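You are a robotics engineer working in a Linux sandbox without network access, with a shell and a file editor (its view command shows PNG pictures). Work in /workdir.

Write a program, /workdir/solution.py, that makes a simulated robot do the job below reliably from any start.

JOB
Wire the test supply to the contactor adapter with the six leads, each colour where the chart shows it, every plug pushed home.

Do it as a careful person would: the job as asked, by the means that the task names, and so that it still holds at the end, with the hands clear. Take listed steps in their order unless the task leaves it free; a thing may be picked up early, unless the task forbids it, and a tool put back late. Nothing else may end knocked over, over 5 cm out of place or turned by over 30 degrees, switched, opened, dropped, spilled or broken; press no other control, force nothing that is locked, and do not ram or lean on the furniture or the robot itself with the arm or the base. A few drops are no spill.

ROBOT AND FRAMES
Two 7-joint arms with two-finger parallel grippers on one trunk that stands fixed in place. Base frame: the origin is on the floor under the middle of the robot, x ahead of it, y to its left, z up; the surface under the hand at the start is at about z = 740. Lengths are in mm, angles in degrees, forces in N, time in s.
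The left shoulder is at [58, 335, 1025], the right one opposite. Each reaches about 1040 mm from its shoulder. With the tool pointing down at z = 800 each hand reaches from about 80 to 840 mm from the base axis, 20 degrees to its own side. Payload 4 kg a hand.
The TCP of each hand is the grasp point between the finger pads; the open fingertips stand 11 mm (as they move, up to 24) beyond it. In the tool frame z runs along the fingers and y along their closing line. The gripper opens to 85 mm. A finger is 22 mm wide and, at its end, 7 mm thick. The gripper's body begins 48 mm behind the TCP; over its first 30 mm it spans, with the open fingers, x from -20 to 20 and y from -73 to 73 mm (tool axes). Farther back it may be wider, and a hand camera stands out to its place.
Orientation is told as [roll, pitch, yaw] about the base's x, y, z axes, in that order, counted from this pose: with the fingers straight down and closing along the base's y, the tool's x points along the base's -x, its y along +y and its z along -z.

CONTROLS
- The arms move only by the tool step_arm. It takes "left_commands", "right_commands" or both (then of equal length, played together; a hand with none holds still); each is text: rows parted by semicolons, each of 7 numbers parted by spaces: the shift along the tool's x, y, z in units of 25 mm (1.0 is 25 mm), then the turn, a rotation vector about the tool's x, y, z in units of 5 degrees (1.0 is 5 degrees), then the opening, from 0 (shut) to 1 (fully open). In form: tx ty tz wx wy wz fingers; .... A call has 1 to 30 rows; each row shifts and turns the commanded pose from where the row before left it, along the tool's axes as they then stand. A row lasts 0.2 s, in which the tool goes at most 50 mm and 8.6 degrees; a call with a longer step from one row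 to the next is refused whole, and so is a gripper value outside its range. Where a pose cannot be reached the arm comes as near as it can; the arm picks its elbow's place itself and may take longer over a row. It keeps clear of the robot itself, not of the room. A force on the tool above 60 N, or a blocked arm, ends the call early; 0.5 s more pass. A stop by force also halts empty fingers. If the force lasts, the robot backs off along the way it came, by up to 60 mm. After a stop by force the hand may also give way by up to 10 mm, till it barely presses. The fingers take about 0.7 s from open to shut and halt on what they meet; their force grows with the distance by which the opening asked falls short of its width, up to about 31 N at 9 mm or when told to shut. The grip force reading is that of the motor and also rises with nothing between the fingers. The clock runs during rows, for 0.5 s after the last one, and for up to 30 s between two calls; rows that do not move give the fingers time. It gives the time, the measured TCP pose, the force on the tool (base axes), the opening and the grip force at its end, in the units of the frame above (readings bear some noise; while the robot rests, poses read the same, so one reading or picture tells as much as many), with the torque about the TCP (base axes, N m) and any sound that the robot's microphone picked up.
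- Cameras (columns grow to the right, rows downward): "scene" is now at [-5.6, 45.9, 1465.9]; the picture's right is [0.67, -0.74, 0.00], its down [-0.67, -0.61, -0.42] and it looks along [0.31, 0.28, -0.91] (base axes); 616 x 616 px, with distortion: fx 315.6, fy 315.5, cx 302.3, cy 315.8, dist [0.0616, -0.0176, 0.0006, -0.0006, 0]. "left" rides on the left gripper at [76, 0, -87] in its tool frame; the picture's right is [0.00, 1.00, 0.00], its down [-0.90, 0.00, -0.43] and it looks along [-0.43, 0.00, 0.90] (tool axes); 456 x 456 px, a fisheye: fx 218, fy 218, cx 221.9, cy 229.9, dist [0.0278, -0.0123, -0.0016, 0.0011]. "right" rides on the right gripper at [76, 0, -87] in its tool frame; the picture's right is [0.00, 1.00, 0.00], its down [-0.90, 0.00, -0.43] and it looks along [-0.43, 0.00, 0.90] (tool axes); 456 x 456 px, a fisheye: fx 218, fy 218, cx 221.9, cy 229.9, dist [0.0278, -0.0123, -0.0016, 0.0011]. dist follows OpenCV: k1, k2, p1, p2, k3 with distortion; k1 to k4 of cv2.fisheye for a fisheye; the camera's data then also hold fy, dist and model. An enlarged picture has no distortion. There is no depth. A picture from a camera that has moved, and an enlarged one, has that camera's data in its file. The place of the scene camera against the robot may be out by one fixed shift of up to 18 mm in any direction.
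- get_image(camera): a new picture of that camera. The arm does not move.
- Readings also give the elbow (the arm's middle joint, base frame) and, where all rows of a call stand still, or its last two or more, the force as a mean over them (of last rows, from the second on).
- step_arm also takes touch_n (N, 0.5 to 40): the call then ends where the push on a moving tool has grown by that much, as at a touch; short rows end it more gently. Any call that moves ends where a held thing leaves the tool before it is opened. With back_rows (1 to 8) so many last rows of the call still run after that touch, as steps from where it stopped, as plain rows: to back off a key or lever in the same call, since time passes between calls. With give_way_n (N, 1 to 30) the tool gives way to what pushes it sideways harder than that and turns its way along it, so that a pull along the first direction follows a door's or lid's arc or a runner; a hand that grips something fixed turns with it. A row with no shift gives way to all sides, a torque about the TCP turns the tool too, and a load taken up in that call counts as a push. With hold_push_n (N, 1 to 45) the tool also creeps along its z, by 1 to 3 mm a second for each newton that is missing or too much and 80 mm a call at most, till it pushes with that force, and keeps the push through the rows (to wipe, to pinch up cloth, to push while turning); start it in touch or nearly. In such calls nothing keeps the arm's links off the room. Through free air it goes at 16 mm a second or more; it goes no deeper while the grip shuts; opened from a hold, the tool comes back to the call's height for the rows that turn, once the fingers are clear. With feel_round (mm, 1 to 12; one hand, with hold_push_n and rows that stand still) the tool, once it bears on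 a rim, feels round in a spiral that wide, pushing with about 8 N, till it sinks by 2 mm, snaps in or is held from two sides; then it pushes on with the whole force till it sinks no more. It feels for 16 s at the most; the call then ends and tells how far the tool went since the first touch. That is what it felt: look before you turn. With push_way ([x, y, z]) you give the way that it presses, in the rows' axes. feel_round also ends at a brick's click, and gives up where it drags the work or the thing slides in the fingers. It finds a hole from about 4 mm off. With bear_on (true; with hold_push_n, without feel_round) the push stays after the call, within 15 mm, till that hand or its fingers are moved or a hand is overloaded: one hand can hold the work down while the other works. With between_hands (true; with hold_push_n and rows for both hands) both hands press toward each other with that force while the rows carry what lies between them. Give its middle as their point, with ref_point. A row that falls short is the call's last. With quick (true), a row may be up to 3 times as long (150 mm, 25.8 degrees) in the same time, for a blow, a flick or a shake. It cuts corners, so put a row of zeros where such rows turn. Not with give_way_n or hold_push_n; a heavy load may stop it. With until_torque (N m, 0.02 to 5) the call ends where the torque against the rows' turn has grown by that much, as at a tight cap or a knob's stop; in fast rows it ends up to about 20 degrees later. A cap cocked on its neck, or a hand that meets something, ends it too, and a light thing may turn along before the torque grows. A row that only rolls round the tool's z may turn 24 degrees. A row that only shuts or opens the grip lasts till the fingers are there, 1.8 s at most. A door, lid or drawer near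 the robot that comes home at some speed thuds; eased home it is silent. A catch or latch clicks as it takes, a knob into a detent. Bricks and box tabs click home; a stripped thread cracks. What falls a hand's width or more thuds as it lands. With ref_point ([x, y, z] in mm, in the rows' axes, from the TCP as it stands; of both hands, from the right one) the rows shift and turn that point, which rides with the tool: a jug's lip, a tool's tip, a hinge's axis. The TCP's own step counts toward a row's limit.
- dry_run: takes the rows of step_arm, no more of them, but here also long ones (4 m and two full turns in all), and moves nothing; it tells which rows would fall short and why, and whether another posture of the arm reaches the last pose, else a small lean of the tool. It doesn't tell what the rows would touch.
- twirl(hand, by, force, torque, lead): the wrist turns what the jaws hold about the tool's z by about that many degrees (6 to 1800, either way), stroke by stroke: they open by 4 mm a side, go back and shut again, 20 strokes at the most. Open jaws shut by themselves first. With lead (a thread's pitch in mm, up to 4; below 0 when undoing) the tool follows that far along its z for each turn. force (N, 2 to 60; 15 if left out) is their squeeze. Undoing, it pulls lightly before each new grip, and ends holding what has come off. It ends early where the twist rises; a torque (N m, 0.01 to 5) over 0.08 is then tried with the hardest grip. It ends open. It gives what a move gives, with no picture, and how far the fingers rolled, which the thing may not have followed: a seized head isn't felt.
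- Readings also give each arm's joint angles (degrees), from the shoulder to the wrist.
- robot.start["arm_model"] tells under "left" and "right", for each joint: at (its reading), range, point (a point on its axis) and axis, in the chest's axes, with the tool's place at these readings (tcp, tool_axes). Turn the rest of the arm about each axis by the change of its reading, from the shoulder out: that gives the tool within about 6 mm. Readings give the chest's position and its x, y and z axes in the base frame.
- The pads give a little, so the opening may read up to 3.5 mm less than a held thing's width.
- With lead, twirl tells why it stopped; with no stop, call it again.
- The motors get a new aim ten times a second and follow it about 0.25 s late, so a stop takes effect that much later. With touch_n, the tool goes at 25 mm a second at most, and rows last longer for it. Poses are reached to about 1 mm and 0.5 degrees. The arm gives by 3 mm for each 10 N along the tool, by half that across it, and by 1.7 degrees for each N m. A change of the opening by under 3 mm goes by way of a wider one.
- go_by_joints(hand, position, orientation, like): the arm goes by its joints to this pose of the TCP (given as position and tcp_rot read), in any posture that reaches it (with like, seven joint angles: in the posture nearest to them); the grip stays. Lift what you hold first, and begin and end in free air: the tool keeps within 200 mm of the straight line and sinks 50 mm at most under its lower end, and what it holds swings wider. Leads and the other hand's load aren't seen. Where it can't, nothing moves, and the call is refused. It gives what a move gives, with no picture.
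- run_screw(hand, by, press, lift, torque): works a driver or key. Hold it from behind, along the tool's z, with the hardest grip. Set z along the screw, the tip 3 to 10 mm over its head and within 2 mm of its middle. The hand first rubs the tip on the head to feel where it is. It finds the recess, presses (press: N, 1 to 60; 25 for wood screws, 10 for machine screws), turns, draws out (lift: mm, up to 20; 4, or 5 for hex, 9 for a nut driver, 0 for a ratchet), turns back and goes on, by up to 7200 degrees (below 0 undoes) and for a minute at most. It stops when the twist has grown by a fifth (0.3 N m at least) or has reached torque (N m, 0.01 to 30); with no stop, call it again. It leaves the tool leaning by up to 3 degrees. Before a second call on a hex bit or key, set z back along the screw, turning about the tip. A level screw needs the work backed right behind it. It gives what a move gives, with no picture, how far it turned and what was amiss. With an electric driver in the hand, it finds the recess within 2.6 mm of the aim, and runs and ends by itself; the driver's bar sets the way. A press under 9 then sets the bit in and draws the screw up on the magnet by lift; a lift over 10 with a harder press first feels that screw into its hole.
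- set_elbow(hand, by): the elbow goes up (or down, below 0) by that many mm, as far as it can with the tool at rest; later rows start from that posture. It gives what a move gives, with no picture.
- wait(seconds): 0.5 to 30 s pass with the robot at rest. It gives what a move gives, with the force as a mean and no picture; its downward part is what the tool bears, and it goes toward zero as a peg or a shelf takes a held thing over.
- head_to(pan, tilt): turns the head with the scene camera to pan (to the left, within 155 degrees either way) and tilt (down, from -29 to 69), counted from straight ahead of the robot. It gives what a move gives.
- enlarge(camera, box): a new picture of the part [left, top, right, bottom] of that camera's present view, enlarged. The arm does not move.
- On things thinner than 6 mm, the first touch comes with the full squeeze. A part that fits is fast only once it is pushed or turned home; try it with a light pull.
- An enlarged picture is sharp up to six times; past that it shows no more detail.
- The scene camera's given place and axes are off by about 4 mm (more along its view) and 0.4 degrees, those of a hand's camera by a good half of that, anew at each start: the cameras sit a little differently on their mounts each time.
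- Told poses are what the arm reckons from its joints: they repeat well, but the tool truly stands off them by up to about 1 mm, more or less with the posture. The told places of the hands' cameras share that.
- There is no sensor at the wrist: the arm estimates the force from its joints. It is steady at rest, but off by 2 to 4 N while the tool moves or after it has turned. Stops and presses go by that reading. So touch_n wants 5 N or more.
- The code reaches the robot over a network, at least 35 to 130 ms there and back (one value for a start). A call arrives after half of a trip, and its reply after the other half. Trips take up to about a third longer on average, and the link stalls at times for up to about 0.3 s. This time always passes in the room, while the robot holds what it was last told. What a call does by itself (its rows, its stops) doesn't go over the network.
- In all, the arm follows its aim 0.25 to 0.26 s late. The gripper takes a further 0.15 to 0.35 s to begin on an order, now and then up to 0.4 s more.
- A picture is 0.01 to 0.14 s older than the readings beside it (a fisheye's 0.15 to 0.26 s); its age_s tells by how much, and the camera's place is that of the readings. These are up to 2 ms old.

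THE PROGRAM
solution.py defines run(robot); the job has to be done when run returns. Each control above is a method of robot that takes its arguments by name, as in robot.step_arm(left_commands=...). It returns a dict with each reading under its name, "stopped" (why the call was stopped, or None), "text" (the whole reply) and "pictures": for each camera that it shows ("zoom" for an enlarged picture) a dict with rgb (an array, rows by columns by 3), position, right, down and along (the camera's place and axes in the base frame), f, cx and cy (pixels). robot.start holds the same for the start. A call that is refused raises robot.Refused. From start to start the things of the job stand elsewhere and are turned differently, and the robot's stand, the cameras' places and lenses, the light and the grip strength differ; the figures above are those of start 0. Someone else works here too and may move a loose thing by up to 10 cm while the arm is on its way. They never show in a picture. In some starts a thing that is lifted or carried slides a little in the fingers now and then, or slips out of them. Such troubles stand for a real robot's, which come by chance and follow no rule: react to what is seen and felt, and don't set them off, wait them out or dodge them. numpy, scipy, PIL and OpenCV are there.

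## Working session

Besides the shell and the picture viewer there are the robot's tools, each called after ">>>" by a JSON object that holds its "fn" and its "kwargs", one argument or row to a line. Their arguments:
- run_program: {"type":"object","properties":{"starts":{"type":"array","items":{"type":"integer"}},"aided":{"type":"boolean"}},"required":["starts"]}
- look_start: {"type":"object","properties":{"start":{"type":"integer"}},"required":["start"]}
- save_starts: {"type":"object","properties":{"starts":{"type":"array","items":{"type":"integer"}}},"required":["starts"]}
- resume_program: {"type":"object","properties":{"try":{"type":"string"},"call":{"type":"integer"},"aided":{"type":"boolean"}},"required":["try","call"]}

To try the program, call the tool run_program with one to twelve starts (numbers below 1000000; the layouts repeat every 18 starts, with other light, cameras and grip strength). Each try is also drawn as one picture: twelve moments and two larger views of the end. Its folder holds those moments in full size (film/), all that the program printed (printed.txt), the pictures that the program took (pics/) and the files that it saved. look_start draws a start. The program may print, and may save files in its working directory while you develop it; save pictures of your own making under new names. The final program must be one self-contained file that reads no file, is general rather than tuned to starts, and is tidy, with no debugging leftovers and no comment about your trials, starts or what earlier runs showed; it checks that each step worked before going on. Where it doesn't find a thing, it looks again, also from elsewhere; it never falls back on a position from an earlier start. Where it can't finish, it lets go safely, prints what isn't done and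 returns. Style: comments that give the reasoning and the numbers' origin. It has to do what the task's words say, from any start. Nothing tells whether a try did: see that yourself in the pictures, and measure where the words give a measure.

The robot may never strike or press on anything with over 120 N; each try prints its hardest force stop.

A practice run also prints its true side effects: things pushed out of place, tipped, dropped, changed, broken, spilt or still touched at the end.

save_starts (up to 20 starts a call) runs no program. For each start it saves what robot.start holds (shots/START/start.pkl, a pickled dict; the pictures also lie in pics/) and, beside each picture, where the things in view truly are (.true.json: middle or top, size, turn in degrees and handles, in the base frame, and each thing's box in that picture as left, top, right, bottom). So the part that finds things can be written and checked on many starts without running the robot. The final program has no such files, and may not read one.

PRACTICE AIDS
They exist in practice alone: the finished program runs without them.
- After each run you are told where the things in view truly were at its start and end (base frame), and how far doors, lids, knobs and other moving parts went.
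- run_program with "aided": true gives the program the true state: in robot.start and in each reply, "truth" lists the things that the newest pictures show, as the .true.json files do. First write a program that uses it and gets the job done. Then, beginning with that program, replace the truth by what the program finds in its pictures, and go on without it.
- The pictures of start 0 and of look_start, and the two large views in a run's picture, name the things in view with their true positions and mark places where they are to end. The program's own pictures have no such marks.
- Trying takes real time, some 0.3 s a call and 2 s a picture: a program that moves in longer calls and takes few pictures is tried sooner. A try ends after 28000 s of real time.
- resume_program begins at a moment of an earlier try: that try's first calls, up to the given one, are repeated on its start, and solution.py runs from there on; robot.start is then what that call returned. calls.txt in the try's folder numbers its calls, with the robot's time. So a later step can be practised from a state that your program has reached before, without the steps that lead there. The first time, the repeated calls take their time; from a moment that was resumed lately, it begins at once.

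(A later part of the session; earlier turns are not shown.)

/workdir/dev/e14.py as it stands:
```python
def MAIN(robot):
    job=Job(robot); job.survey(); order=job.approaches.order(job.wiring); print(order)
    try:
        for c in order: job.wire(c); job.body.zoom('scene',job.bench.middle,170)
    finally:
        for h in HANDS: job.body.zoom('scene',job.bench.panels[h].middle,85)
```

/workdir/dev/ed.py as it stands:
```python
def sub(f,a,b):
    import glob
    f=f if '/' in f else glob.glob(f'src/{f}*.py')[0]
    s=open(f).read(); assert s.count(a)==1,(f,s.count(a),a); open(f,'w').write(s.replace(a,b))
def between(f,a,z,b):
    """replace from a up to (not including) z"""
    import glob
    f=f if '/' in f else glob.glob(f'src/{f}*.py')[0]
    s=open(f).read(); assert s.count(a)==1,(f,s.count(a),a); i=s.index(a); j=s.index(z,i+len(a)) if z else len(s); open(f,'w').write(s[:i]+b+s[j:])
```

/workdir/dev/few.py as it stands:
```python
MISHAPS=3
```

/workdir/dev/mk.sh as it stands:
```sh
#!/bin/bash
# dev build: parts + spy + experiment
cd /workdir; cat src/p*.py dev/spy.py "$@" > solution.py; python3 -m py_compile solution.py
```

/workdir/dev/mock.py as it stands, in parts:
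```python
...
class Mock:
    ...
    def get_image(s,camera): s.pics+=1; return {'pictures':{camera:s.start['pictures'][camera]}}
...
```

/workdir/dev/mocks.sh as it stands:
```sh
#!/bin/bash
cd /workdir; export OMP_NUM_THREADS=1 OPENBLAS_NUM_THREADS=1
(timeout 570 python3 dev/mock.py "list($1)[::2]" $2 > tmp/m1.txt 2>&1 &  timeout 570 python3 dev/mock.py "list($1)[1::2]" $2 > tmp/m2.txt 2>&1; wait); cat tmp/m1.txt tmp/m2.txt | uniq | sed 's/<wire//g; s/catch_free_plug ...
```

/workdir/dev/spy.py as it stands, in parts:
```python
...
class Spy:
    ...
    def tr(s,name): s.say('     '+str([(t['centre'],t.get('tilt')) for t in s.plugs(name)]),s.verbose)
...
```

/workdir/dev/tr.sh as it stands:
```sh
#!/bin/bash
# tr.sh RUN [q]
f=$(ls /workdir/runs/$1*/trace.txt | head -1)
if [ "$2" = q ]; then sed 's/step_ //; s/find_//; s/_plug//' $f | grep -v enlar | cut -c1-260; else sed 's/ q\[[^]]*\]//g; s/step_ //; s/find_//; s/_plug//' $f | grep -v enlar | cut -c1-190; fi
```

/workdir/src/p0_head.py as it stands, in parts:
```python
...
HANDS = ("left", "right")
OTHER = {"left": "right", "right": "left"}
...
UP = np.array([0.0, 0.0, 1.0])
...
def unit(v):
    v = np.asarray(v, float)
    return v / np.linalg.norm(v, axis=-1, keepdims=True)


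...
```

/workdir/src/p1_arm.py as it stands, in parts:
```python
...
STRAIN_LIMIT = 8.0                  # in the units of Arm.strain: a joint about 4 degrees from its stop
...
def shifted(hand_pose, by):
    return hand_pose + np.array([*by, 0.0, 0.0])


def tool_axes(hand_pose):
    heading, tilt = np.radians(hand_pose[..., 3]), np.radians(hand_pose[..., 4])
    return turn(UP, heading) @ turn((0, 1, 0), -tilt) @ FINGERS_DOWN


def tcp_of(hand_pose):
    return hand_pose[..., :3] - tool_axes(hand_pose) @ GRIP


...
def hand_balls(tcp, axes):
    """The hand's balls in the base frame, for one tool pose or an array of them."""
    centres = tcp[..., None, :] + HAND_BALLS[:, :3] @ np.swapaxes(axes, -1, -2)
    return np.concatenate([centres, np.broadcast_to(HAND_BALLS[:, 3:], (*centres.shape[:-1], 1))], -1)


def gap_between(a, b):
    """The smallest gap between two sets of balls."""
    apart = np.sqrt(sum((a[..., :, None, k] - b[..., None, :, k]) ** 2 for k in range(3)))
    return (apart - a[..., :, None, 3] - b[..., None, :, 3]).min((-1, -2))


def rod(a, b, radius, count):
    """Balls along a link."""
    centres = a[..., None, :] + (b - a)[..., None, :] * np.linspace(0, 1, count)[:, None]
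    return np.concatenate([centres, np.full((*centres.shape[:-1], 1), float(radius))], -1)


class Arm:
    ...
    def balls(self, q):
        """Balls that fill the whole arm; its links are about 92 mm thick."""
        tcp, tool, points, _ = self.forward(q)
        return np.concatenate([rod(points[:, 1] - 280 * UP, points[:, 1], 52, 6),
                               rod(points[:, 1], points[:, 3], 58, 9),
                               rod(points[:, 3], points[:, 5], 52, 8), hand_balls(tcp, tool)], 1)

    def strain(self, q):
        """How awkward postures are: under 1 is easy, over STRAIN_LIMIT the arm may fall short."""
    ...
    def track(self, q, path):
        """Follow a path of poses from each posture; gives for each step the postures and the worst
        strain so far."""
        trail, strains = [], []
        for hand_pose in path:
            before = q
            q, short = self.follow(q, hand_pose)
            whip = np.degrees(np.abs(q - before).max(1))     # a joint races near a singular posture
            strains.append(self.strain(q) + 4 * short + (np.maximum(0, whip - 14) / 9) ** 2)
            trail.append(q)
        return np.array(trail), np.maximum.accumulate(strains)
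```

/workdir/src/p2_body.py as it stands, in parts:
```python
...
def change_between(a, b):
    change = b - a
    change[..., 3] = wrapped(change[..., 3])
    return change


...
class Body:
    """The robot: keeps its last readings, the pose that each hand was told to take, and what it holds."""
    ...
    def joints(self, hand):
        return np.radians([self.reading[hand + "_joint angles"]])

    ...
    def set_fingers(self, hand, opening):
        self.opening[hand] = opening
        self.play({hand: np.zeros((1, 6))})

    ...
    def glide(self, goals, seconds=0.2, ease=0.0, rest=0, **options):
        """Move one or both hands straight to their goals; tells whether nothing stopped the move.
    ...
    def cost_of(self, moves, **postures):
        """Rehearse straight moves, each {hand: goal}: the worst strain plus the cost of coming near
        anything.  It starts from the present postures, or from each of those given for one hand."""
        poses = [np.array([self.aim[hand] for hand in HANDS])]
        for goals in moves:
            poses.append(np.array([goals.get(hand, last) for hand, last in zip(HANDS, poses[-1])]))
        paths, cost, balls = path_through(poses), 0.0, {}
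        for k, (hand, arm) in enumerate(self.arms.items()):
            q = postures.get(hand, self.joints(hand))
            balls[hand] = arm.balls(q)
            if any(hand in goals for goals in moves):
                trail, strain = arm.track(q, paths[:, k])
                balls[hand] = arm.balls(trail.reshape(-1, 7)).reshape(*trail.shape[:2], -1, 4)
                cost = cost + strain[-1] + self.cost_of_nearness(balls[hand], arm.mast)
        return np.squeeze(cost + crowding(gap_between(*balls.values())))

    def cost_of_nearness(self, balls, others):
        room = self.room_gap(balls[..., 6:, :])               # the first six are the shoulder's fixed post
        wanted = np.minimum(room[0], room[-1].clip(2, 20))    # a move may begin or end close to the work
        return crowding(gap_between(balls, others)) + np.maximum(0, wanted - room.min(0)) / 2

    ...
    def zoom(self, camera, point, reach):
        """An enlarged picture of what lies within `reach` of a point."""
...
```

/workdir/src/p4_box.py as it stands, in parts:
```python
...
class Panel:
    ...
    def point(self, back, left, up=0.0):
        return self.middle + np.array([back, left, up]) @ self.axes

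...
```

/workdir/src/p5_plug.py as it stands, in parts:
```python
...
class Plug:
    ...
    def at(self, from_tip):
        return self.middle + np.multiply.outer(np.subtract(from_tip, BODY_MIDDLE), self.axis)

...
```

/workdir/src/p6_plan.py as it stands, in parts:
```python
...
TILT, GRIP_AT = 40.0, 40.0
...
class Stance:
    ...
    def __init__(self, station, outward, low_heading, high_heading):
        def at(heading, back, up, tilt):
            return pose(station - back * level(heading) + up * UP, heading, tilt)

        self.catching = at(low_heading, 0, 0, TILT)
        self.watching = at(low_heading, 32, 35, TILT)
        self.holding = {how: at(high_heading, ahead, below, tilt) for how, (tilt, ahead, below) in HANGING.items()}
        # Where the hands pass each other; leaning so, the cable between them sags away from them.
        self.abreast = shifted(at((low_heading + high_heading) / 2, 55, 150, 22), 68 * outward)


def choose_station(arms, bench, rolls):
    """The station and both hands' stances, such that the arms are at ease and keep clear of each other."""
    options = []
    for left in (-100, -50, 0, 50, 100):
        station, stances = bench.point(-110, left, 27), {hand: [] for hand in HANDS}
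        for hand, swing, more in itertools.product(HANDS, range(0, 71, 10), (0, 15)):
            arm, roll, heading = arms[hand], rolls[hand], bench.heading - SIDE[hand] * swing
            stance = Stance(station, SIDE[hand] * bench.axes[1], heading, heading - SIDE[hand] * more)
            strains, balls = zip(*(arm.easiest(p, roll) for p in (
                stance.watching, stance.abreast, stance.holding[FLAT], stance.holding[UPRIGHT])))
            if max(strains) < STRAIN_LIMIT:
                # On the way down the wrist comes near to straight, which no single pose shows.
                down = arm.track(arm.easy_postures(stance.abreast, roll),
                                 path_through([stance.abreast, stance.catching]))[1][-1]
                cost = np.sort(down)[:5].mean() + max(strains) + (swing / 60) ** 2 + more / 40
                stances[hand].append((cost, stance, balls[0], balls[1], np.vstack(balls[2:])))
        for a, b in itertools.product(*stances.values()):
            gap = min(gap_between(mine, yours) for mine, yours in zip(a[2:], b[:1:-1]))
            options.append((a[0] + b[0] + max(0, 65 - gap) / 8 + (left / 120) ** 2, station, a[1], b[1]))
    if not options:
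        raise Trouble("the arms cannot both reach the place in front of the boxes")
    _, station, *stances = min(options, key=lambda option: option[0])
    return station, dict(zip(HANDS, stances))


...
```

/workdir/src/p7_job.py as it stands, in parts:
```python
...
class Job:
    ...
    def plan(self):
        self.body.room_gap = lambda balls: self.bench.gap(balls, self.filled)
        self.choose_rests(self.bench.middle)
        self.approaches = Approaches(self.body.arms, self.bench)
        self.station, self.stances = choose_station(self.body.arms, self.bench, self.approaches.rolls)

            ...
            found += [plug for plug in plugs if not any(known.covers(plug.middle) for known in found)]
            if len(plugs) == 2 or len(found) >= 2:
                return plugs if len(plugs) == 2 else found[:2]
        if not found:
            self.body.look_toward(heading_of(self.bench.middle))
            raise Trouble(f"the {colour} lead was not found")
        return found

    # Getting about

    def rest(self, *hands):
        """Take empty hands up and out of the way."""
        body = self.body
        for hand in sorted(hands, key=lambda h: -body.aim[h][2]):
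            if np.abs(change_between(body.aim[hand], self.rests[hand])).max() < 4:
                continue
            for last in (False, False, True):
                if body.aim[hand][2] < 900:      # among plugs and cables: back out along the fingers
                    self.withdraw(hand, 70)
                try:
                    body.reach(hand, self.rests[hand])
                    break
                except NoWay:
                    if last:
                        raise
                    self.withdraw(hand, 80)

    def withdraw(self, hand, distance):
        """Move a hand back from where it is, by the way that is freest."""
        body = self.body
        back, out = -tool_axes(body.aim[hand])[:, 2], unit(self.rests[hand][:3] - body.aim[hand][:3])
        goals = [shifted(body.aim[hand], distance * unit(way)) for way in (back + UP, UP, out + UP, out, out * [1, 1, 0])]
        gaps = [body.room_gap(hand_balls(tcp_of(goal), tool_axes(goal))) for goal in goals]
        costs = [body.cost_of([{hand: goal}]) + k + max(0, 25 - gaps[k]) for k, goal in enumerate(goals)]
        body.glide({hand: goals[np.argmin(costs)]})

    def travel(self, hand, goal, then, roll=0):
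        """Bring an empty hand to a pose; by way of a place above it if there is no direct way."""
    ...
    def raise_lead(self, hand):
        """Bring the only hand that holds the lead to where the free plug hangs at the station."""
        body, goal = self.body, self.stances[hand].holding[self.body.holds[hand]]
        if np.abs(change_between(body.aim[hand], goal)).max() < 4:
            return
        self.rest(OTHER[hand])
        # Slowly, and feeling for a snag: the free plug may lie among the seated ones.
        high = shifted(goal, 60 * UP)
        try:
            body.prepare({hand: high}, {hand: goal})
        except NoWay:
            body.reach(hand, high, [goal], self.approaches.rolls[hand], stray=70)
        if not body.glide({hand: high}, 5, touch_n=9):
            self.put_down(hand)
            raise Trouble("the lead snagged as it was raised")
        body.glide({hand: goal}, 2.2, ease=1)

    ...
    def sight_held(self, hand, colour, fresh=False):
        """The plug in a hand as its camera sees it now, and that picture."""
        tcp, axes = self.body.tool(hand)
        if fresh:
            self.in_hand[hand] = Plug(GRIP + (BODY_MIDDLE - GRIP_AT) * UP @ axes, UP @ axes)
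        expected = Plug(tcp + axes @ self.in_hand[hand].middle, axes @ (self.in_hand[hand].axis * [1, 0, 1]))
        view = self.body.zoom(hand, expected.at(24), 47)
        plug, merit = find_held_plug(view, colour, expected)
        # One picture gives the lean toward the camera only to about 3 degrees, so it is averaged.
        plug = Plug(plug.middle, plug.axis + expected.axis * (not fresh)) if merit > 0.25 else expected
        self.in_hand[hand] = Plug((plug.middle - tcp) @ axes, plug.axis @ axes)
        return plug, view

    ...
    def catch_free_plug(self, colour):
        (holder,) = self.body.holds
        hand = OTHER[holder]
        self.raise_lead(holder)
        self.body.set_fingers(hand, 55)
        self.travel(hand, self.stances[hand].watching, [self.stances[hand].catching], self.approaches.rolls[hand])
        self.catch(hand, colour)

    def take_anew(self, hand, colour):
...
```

View /workdir/tmp/a.png

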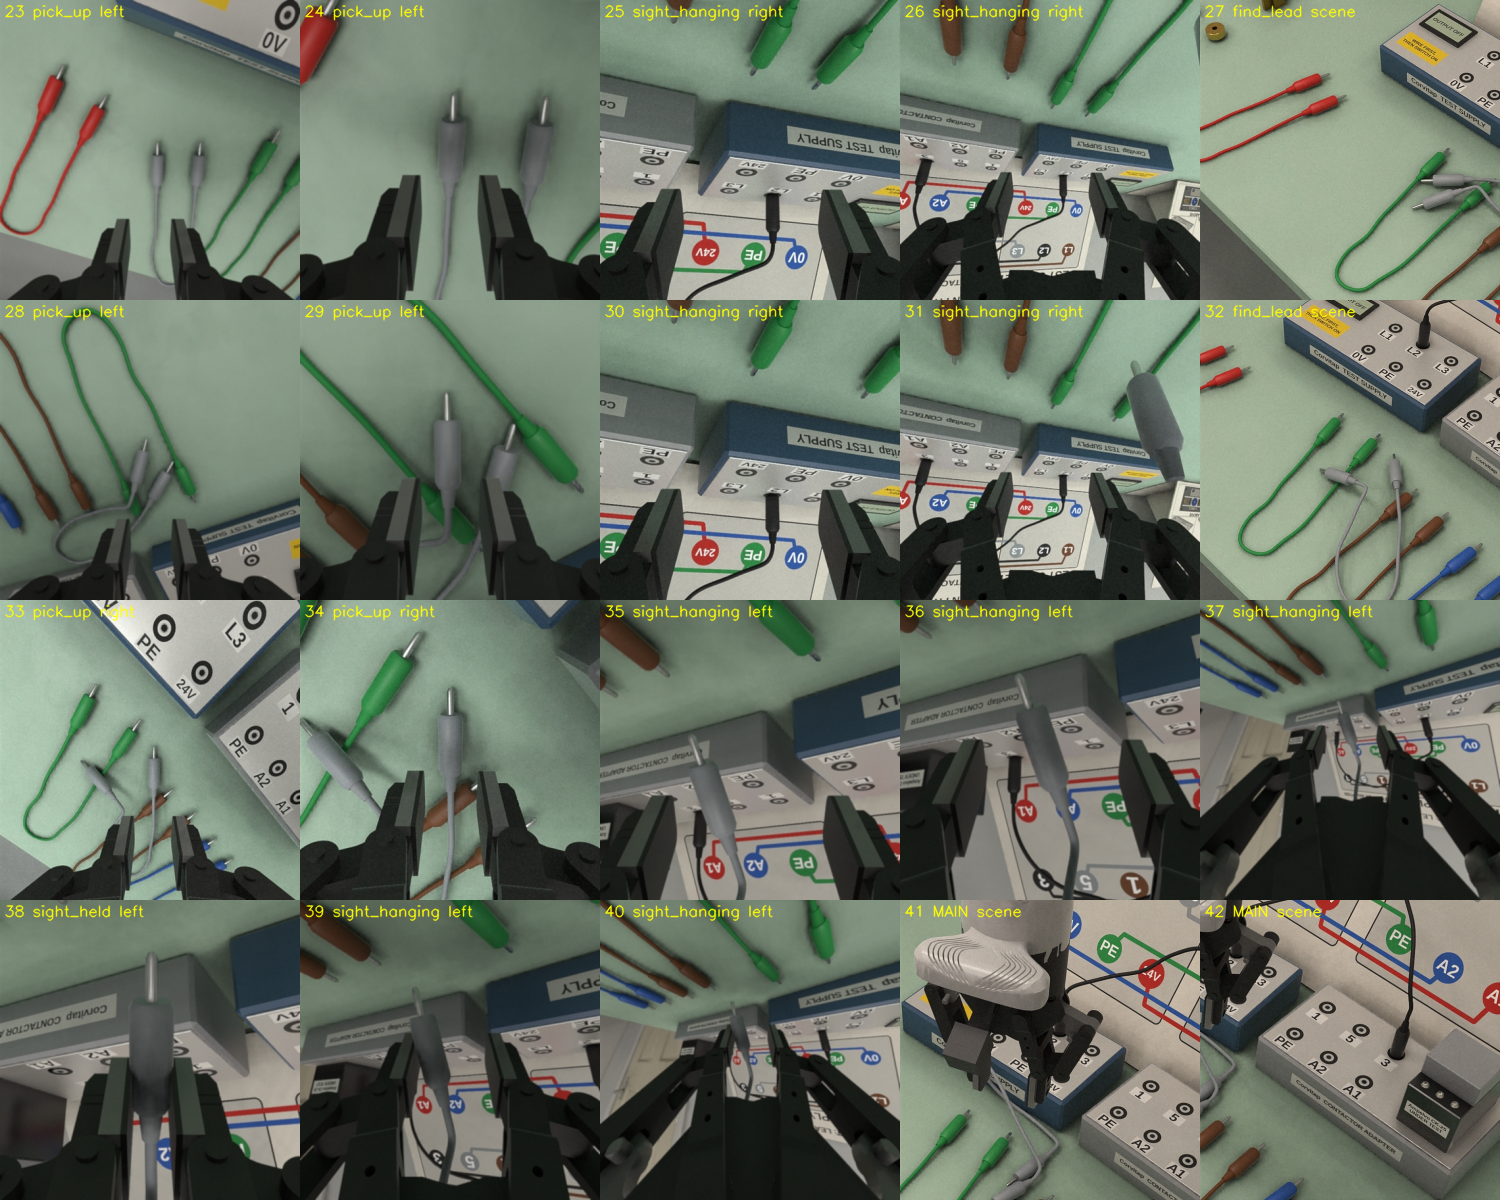

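```bash
cd /workdir && ls runs/020_start2/film; cat > dev/e15.py <<'E'
def MAIN(robot):
    b=Body(robot); p=b.aim['left'][:3]
    b.zoom('scene',p-100*UP,200); b.zoom('scene',p,80)
    robot.get_image(camera='left'); robot.get_image(camera='right'); robot.tr('grey')
E
dev/mk.sh dev/full.py dev/e15.py
```

```text
00_0s.png
01_23s.png
02_41s.png
03_62s.png
04_79s.png
05_96s.png
06_114s.png
07_142s.png
08_171s.png
09_209s.png
10_250s.png
11_289s.png
```

>>> {"fn": "resume_program", "kwargs": {
  "try": "020_start2",
  "call": 85,
  "aided": true
}}

```text
start 2: the program ran to its end; ended at 158 s after 7 calls; force stops 0; side effects: grey test lead a is still touched; grey test lead is still touched; picture: runs/021_start2/film.png
truly, at the start (base frame, mm): red lead middle [703.0, 245.0, 743.0]; red plug middle [779.0, 166.0, 746.0], turned -148.0 degrees; red plug middle [742.0, 143.0, 746.0], turned -148.0 degrees; grey lead middle [564.0, 126.0, 743.0]; grey plug middle [671.0, 103.0, 746.0], turned -114.0 degrees; grey plug middle [654.0, 63.0, 746.0], turned -114.0 degrees; green lead middle [545.0, 51.0, 743.0]; green plug middle [639.0, -6.0, 746.0], turned -133.0 degrees; green plug middle [609.0, -38.0, 746.0], turned -133.0 degrees; brown lead middle [462.0, 2.0, 743.0]; brown plug middle [554.0, -58.0, 746.0], turned -134.0 degrees; brown plug middle [523.0, -89.0, 746.0], turned -134.0 degrees; blue lead middle [400.0, -52.0, 743.0]; blue plug middle [486.0, -120.0, 746.0], turned -139.0 degrees; blue plug middle [453.0, -148.0, 746.0], turned -139.0 degrees; black lead middle [388.0, -142.0, 743.0]
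truly, at the end (base frame, mm): red lead middle [703.0, 245.0, 743.0]; red plug middle [779.0, 166.0, 746.0], turned -148.0 degrees; red plug middle [742.0, 143.0, 746.0], turned -148.0 degrees; grey lead middle [566.0, 4.0, 997.0]; grey plug middle [597.0, 17.0, 1109.0], turned 17.0 degrees; grey plug middle [547.0, 37.0, 817.0], turned -172.0 degrees; green lead middle [545.0, 51.0, 743.0]; green plug middle [639.0, -6.0, 746.0], turned -133.0 degrees; green plug middle [609.0, -38.0, 746.0], turned -133.0 degrees; brown lead middle [462.0, 2.0, 743.0]; brown plug middle [554.0, -58.0, 746.0], turned -134.0 degrees; brown plug middle [523.0, -89.0, 746.0], turned -134.0 degrees; blue lead middle [400.0, -52.0, 743.0]; blue plug middle [486.0, -120.0, 746.0], turned -139.0 degrees; blue plug middle [453.0, -148.0, 746.0], turned -139.0 degrees; black lead middle [713.0, -193.0, 876.0]
```

```bash
cd /workdir && python3 dev/mont.py 21 "[0,3,4,5,6]" 3 500
```

```text
(no output)
```

View /workdir/tmp/a.png

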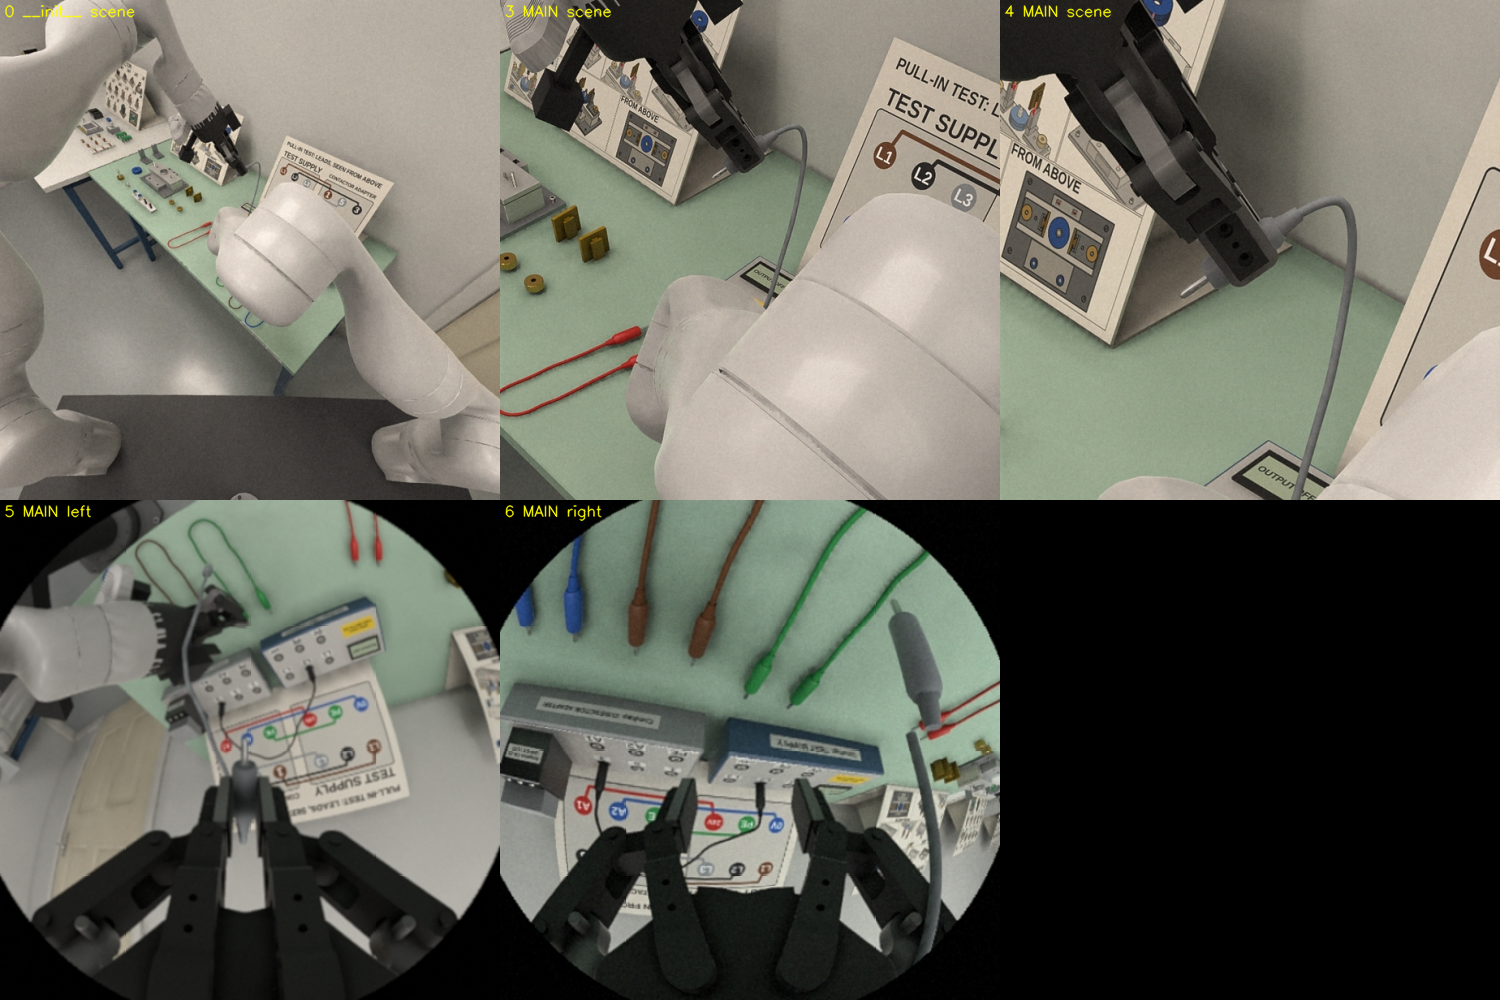

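View /workdir/runs/021_start2/film.png

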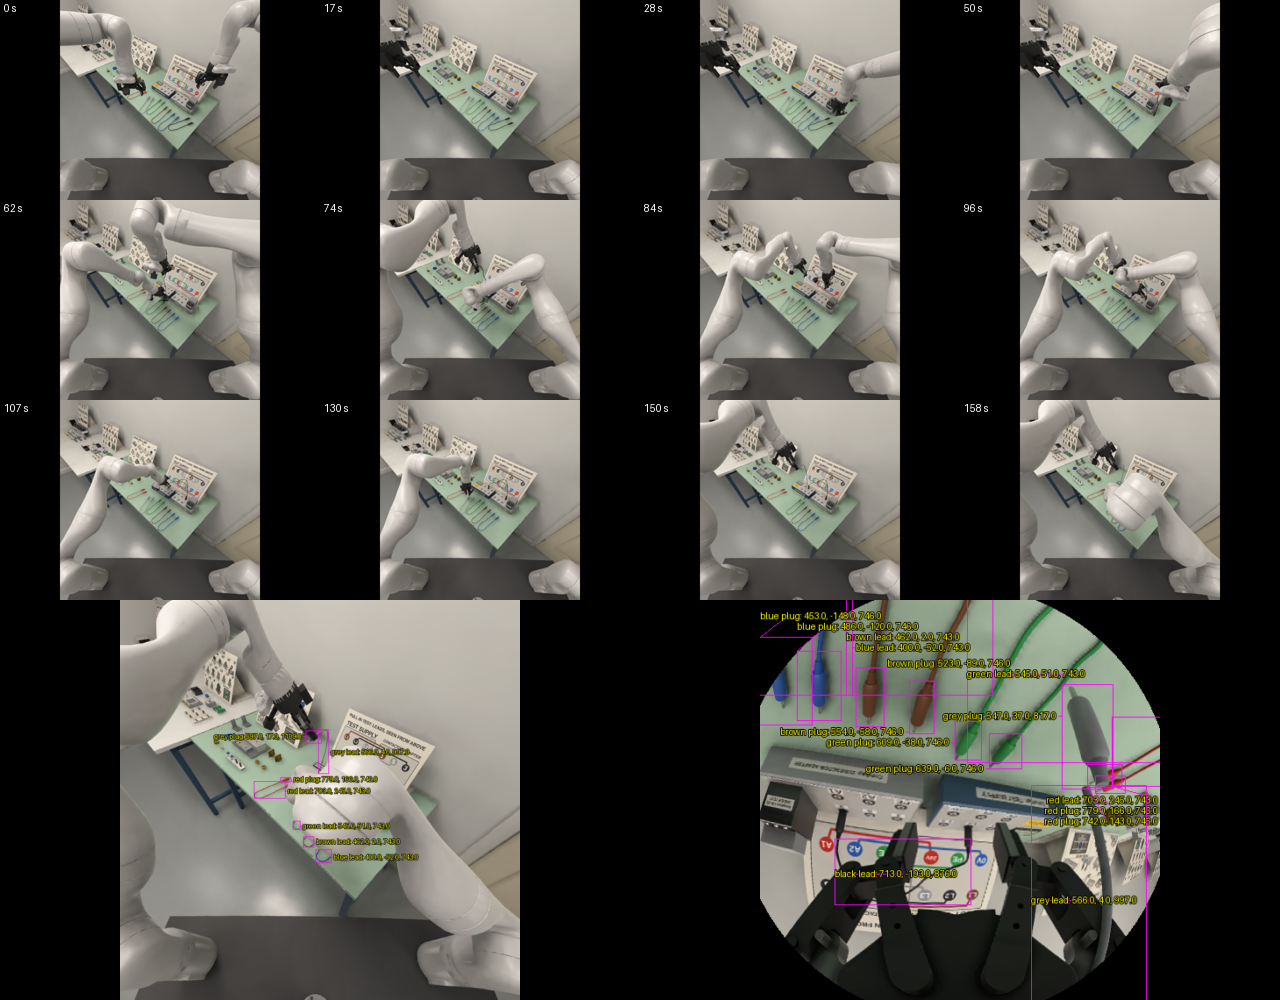

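```bash
cd /workdir && python3 - <<'E'
exec(open('dev/ed.py').read())
sub('p6','''        self.watching = at(low_heading, 32, 35, TILT)
''','''        self.watching = at(low_heading, 36, 10, TILT)
        self.waiting = at(low_heading, 85, 30, TILT)
''')
sub('p6','''        station, stances = bench.point(-110, left, 27), {hand: [] for hand in HANDS}
''','''        # So high that the hands see a plug against the boxes' white tops, not the adapter's grey front.
        station, stances = bench.point(-110, left, 58), {hand: [] for hand in HANDS}
''')
sub('p7','''        self.body.room_gap = lambda balls: self.bench.gap(balls, self.filled)
''','''        self.body.room_gap = self.room_gap
''')
sub('p7','''    # Getting about
''','''    # Getting about

    def is_at(self, hand, goal):
        return np.abs(change_between(self.body.aim[hand], goal)).max() < 4

    def room_gap(self, balls):
        """The gap between balls and the things on the bench, or a lead that hangs at the station."""
        gap, holds = self.bench.gap(balls, self.filled), self.body.holds
        if [self.is_at(hand, self.stances[hand].holding[how]) for hand, how in holds.items()] == [True]:
            gap = np.minimum(gap, gap_between(balls, rod(self.station - 30 * UP, self.station + 240 * UP, 20, 10)))
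        return gap
''')
sub('p7','''            if np.abs(change_between(body.aim[hand], self.rests[hand])).max() < 4:''','''            if self.is_at(hand, self.rests[hand]):''')
sub('p7','''        if np.abs(change_between(body.aim[hand], goal)).max() < 4:''','''        if self.is_at(hand, goal):''')
sub('p7','''        self.body.set_fingers(hand, 55)
        self.travel(hand, self.stances[hand].watching, [self.stances[hand].catching], self.approaches.rolls[hand])
''','''        self.body.set_fingers(hand, 55)
        self.travel(hand, stance.waiting, [stance.watching, stance.catching], self.approaches.rolls[hand])
        self.body.glide({hand: stance.watching}, 0.6)
''')
sub('p7','''        hand = OTHER[holder]
''','''        hand, stance = OTHER[holder], self.stances[OTHER[holder]]
''')
sub('p7','if merit > 0.25 else expected','if merit > 0.33 else expected')
E
dev/mocks.sh "range(18)" 1 | grep -v "cpu, sim"; dev/mocks.sh "range(18)" 2
```

```text
     {-span: (-313.8, carry<take_anew:brown)}
     {-span: (-323.4, carry<take_anew:red)}
     {-span: (-318.5, carry<take_anew:green)}
     {-span: (-319.6, carry<take_anew:red)}
     {-span: (-318.0, carry<take_anew:green)}
     {-strain: (-7.9, withdraw<rest<connect:grey)}
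     {-span: (-323.1, carry<take_anew:grey)}
     {arms: (15.0, travel<cfp:grey)}
     {arms: (15.4, travel<cfp:grey)}
0 19s cpu, sim 511, joints 18, pics 95 blac brow grey red gree blue [-110. -100.] [(-70, -70), (30, 30)] [-1, 1]
     {-strain: (-6.6, withdraw<rest<connect:grey)}
2 20s cpu, sim 494, joints 5, pics 95 blac grey red brow gree blue [-110.   -0.] [(-30, -30), (20, 20)] [-1, 1]
4 19s cpu, sim 498, joints 6, pics 95 blac grey brow red gree blue [-110.   -0.] [(-30, -30), (20, 20)] [-1, 1]
6 21s cpu, sim 497, joints 9, pics 95 blac grey red brow gree blue [-110.   -0.] [(-30, -30), (20, 20)] [-1, 1]
     {-span: (-320.3, carry<take_anew:grey)}
8 19s cpu, sim 508, joints 7, pics 94 blac grey brow red gree blue [-110.   -0.] [(-20, -20), (30, 30)] [-1, 1]
10 20s cpu, sim 495, joints 6, pics 93 blac grey brow red gree blue [-110.   -0.] [(-30, -30), (20, 20)] [-1, 1]
12 19s cpu, sim 488, joints 14, pics 93 blac grey brow red gree blue [-110.   -0.] [(-20, -20), (30, 30)] [-1, 1]
14 19s cpu, sim 495, joints 20, pics 95 blac grey brow red gree blue [-110.   -0.] [(-20, -35), (10, 25)] [1, 1]
     {arms: (12.7, travel<cfp:grey), -span: (-316.8, carry<take_anew:red)}
16 14s cpu, sim 517, joints 28, pics 95 blac grey brow red gree blue [-110.   -0.] [(-20, -35), (10, 25)] [1, 1]
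     {-span: (-320.4, carry<take_anew:green)}
1 19s cpu, sim 497, joints 15, pics 94 blac grey brow red gree blue [-110.  -50.] [(-20, -20), (30, 30)] [-1, 1]
     {arms: (19.1, rest<connect:grey)}
grey lead: the left arm has no free way to its goal
red lead: the left arm has no free way to its goal
  FAIL the red lead could not be wired
3 18s cpu, sim 204, joints 8, pics 33 blac grey red brow gree blue [-110.  -50.] [(-70, -70), (20, 20)] [-1, 1]
     {-strain: (-132.5, withdraw<rest<pick_up:red)}
     NOWAY rest<connect:grey left from [496.1 329.3 901.3   4.   40. ] to [ 290.5  700.  1170.  -122.3    0. ] q[  60.   27.   76.  143. -118.   30.  -68.] static [0.1] tracked 0.1088507278557518 straight 9.1 strain [9.1]
     NOWAY rest<connect:grey left from [463.3 388.4 944.1   4.   40. ] to [ 290.5  700.  1170.  -122.3    0. ] q[  68.    3.   87.  143. -105.   12.  -66.] static [0.1] tracked 0.1088507278557518 straight 83.3 strain [83.3]
5 19s cpu, sim 493, joints 7, pics 95 blac grey red brow gree blue [-110.   -0.] [(-30, -30), (20, 20)] [-1, 1]
7 18s cpu, sim 493, joints 7, pics 93 blac grey red brow gree blue [-110.   -0.] [(-30, -30), (20, 20)] [-1, 1]
9 23s cpu, sim 507, joints 13, pics 95 blac grey brow red gree blue [-110.   -0.] [(-30, -30), (20, 20)] [-1, 1]
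     {arms: (24.8, travel<cfp:red), -strain: (-5.9, pick_up:black), mast: (22.3, pick_up:black), -span: (-319.9, carry<take_anew:grey)}
11 19s cpu, sim 535, joints 15, pics 95 blac grey brow gree blue red [-110.   -0.] [(-20, -35), (20, 20)] [1, 1]
     {arms: (13.6, travel<cfp:blue)}
13 20s cpu, sim 515, joints 14, pics 95 blac grey brow gree blue red [-110.   -0.] [(-20, -35), (20, 20)] [1, 1]
     {arms: (14.9, travel<cfp:black), -span: (-317.9, carry<take_anew:green)}
15 18s cpu, sim 491, joints 4, pics 95 blac grey red brow gree blue [-110.   -0.] [(-30, -30), (20, 20)] [-1, 1]
     {arms: (24.5, travel<cfp:grey)}
17 13s cpu, sim 486, joints 13, pics 93 blac grey red brow gree blue [-110.  -50.] [(-20, -20), (30, 30)] [-1, 1]
```

```bash
cd /workdir && python3 - <<'E'
exec(open('dev/ed.py').read())
between('p7','        goals = [shifted(body.aim[hand], distance * unit(way))','        body.glide({hand: goals[np.argmin','''        ways = (back + UP, UP, out + UP, out, out * [1, 1, 0])
        # Near the shoulder a leaning hand folds the elbow to its stop, so it may also stand up.
        goals = [shifted(body.aim[hand], distance * unit(way)) * [1, 1, 1, 1, lean] for way in ways for lean in (1, 0.5)]
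        gaps = [body.room_gap(hand_balls(tcp_of(goal), tool_axes(goal))) for goal in goals]
        costs = [body.cost_of([{hand: goal}]) + k / 2 + max(0, 25 - gaps[k]) for k, goal in enumerate(goals)]
''')
sub('p1','''        trail, strains = [], []
''','''        trail, strains = [], []
        inherited = np.maximum(0, self.strain(q) - STRAIN_LIMIT / 2)     # there must be a way out of a bad posture
''')
sub('p1','''            strains.append(self.strain(q) + 4 * short''','''            inherited = np.minimum(inherited, self.strain(q))
            strains.append(self.strain(q) - inherited + 4 * short''')
E
grep -n "arm.track\|\.track(" src/*.py
```

```text
src/p2_body.py:162:                trail, strain = arm.track(q, paths[:, k])
src/p2_body.py:185:        q = np.vstack([arm.track(now, path_through([here, *route]))[0][-1] for route in routes]
src/p2_body.py:189:        trail, strain = arm.track(q, path_through([goal, *then]))
src/p6_plan.py:42:                down = arm.track(arm.easy_postures(stance.abreast, roll),
```

```bash
cd /workdir && python3 - <<'E'
exec(open('dev/ed.py').read())
sub('p1','''        inherited = np.maximum(0, self.strain(q) - STRAIN_LIMIT / 2)     # there must be a way out of a bad posture
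''','')
sub('p1','''            inherited = np.minimum(inherited, self.strain(q))
            strains.append(self.strain(q) - inherited + 4 * short''','''            strains.append(self.strain(q) + 4 * short''')
sub('p2','''                cost = cost + strain[-1] + self.cost_of_nearness(balls[hand], arm.mast)
''','''                inherited = max(0, arm.strain(self.joints(hand))[0] - STRAIN_LIMIT / 2)     # no bar to moving on
                cost = cost + strain[-1] - inherited + self.cost_of_nearness(balls[hand], arm.mast)
''')
E
dev/mocks.sh "[0,3]" 2; dev/mocks.sh "[0,3]" 3;  dev/mocks.sh "[0,3]" 4; dev/mk.sh dev/full.py dev/few.py dev/e14.py
```

```text
0 20s cpu, sim 511, joints 18, pics 95 blac brow grey red gree blue [-110. -100.] [(-70, -70), (30, 30)] [-1, 1]
     {-strain: (-5.9, plug_in<connect:grey)}
3 20s cpu, sim 514, joints 13, pics 95 blac grey red brow gree blue [-110.  -50.] [(-70, -70), (20, 20)] [-1, 1]
     {-strain: (-9.4, plug_in<connect:grey)}
0 18s cpu, sim 508, joints 28, pics 95 blac brow grey red gree blue [-110. -100.] [(-70, -70), (20, 20)] [-1, 1]
     {-strain: (-7.4, plug_in<connect:grey), -span: (-320.0, carry<take_anew:brown)}
3 16s cpu, sim 505, joints 11, pics 95 blac grey red brow gree blue [-110.  -50.] [(-70, -70), (20, 20)] [-1, 1]
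     {-strain: (-8.8, withdraw<rest<connect:grey)}
0 18s cpu, sim 515, joints 16, pics 95 blac brow grey red gree blue [-110. -100.] [(-60, -60), (30, 30)] [-1, 1]
     {-span: (-314.4, carry<take_anew:brown)}
3 16s cpu, sim 514, joints 17, pics 95 blac grey red brow gree blue [-110.  -50.] [(-60, -60), (30, 30)] [-1, 1]
```

>>> {"fn": "run_program", "kwargs": {
  "starts": [2],
  "aided": true
}}

```text
start 2: the program ran to its end; ended at 638 s after 422 calls; force stops 0; side effects: none; picture: runs/022_start2/film.png
truly, at the start (base frame, mm): red lead middle [703.0, 245.0, 743.0]; red plug middle [779.0, 166.0, 746.0], turned -148.0 degrees; red plug middle [742.0, 143.0, 746.0], turned -148.0 degrees; grey lead middle [564.0, 126.0, 743.0]; grey plug middle [671.0, 103.0, 746.0], turned -114.0 degrees; grey plug middle [654.0, 63.0, 746.0], turned -114.0 degrees; green lead middle [545.0, 51.0, 743.0]; green plug middle [639.0, -6.0, 746.0], turned -133.0 degrees; green plug middle [609.0, -38.0, 746.0], turned -133.0 degrees; brown lead middle [462.0, 2.0, 743.0]; brown plug middle [554.0, -58.0, 746.0], turned -134.0 degrees; brown plug middle [523.0, -89.0, 746.0], turned -134.0 degrees; blue lead middle [400.0, -52.0, 743.0]; blue plug middle [486.0, -120.0, 746.0], turned -139.0 degrees; blue plug middle [453.0, -148.0, 746.0], turned -139.0 degrees; black lead middle [388.0, -142.0, 743.0]
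truly, at the end (base frame, mm): red lead middle [673.0, -147.0, 827.0]; red plug middle [588.0, -200.0, 800.0], turned 177.0 degrees; red plug middle [694.0, -88.0, 800.0], turned -147.0 degrees; grey lead middle [738.0, -196.0, 868.0]; grey plug middle [732.0, -121.0, 800.0], turned -105.0 degrees; grey plug middle [653.0, -206.0, 800.0], turned 176.0 degrees; green lead middle [726.0, -131.0, 869.0]; green plug middle [722.0, -57.0, 800.0], turned -121.0 degrees; green plug middle [647.0, -141.0, 800.0], turned -172.0 degrees; brown lead middle [763.0, -156.0, 873.0]; brown plug middle [787.0, -58.0, 800.0], turned -105.0 degrees; brown plug middle [682.0, -176.0, 800.0], turned -156.0 degrees; blue lead middle [707.0, -127.0, 878.0]; blue plug middle [750.0, -25.0, 800.0], turned -108.0 degrees; blue plug middle [617.0, -170.0, 800.0], turned -150.0 degrees; black lead middle [720.0, -198.0, 863.0]
': [0.0, -30.0, -73.0], 'like': [-7.0, 48.0, -25.0, 45.0, -9.0, 76.0, -115.0]} it found no way there; nothing moved
#215    REFUSED go_by_joints ['by_joints', 'reach'] {'hand': 'left', 'position': [719.0, 159.0, 1044.0], 'orientation': [0.0, -30.0, -73.0], 'like': [19.0, 50.0, 49.0, 47.0, -65.0, 92.0, -94.0]} it found no way there; nothing moved
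#215    REFUSED go_by_joints ['by_joints', 'reach'] {'hand': 'left', 'position': [719.0, 159.0, 1044.0], 'orientation': [0.0, -30.0, -73.0], 'like': [-10.0, 50.0, -37.0, 45.0, 1.0, 76.0, -119.0]} it found no way there; nothing moved
#215    REFUSED go_by_joints ['by_joints', 'reach'] {'hand': 'left', 'position': [719.0, 159.0, 1044.0], 'orientation': [0.0, -30.0, -73.0], 'like': [-13.0, 52.0, -48.0, 45.0, 12.0, 76.0, -124.0]} it found no way there; nothing moved
#215    REFUSED go_by_joints ['by_joints', 'reach'] {'hand': 'left', 'position': [719.0, 159.0, 1044.0], 'orientation': [0.0, -30.0, -73.0], 'like': [-15.0, 55.0, -59.0, 45.0, 22.0, 78.0, -128.0]} it found no way there; nothing moved
#215    REFUSED go_by_joints ['by_joints', 'reach'] {'hand': 'left', 'position': [719.0, 159.0, 1044.0], 'orientation': [0.0, -30.0, -73.0], 'like': [-17.0, 58.0, -69.0, 45.0, 31.0, 79.0, -132.0]} it found no way there; nothing moved
#215    REFUSED go_by_joints ['by_joints', 'reach'] {'hand': 'left', 'position': [719.0, 159.0, 1044.0], 'orientation': [0.0, -30.0, -73.0], 'like': [22.0, 52.0, 60.0, 48.0, -74.0, 97.0, -92.0]} it found no way there; nothing moved
#215    REFUSED go_by_joints ['by_joints', 'reach'] {'hand': 'left', 'position': [719.0, 159.0, 1044.0], 'orientation': [0.0, -30.0, -73.0], 'like': [24.0, 55.0, 71.0, 48.0, -83.0, 101.0, -92.0]} it found no way there; nothing moved
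#215 red lead: the left arm has no free way to its goal
#217    REFUSED go_by_joints ['by_joints', 'reach'] {'hand': 'left', 'position': [594.0, 24.0, 1220.0], 'orientation': [0.0, -30.0, -73.0], 'like': [23.0, 31.0, 14.0, 40.0, -33.0, 93.0, -126.0]} it found no way there; nothing moved
#217    REFUSED go_by_joints ['by_joints', 'reach'] {'hand': 'left', 'position': [594.0, 24.0, 1220.0], 'orientation': [0.0, -30.0, -73.0], 'like': [18.0, 31.0, -0.0, 40.0, -24.0, 91.0, -129.0]} it found no way there; nothing moved
#217    REFUSED go_by_joints ['by_joints', 'reach'] {'hand': 'left', 'position': [594.0, 24.0, 1220.0], 'orientation': [0.0, -30.0, -73.0], 'like': [29.0, 32.0, 28.0, 41.0, -42.0, 95.0, -123.0]} it found no way there; nothing moved
```

```bash
cd /workdir && grep -v REFUSED runs/022_start2/printed.txt | cut -c1-200; grep -c REFUSED runs/022_start2/printed.txt; dev/tr.sh 022 q | grep -v REFUSED | sed -n '/^#213/,/^#224/p'; dev/tr.sh 022 | grep -c snap;  dev/tr.sh 022 | grep '!!' | grep -v snap; python3 dev/mont.py 22 "'MAIN'" 4 400
```

```text
#5 ('black', 'grey', 'brown', 'red', 'green', 'blue')
#99 grey lead: the right arm has no free way to its goal
#215 red lead: the left arm has no free way to its goal
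18
#213 [939|341.5] pick_up<wire | l [740.7,145.9,767.9] [12,122] F[-0.1,-1.6,-0.1] w22.8 q[10,64,-4,53,-6,55,50]
#214 [940|342.9] set_fingers<grip | l [740.7,145.9,767.9] [12,122] F[0.0,-1.1,0.7] w12.4 q[10,64,-4,53,-6,55,50]
#215 [943|344.6] nudge<pick_up | l [740.1,146.1,877.6] [12,122] F[0.4,-1.6,0.0] w12.4 q[10,57,-4,46,-5,68,48]
>>> red lead: the left arm has no free way to its goal
#216 [955|349.7] go_by by_joints<swing_elbow | l [740.6,146.3,877.9] [12,122] F[0.3,-1.7,0.3] w12.4 q[1,60,-32,46,20,70,36]
#217 [958|351.4] go_by by_joints<swing_elbow | l [741.2,145.6,878.0] [12,122] F[-1.5,-0.4,0.9] w12.4 q[-3,65,-51,45,39,74,29]
#218 [976|360.3] go_by by_joints<reach | l [594.7,23.6,1220.5] [-30,-73] F[0.9,-0.8,1.6] w12.4 q[33,33,41,40,-50,98,-120]
#219 [985|365.9] raise_lead<catch_free | l [594.7,23.8,1220.3] [-30,-73] F[0.4,0.0,-1.3] w12.4 q[33,33,41,40,-50,98,-120]
#220 [990|368.8] raise_lead<catch_free | l [595.0,23.7,1160.5] [-30,-73] F[-1.0,0.3,-0.7] w12.4 q[38,31,41,56,-48,88,-113]
#221 [993|370.0] set_fingers<catch_free | r [335.2,-566.3,1184.3] [0,140] F[2.4,-1.9,-3.4] w54.8 q[-52,8,-14,73,2,99,-1]
#222 [998|374.2] reach<travel | r [440.7,-288.1,1035.0] [-20,-122] F[-1.1,-5.3,-1.3] w54.8 q[-10,27,-41,84,26,94,25]
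#223 [1003|378.2] reach<travel | r [531.8,-15.0,884.0] [-40,-23] F[3.1,-5.6,-2.2] w54.8 q[27,49,-45,95,80,75,52]
#224 [1005|379.4] catch_free<wire | r [577.2,-35.2,864.0] [-40,-23] F[1.1,-4.1,-4.7] w54.8 q[23,52,-44,93,84,71,55]
12
```

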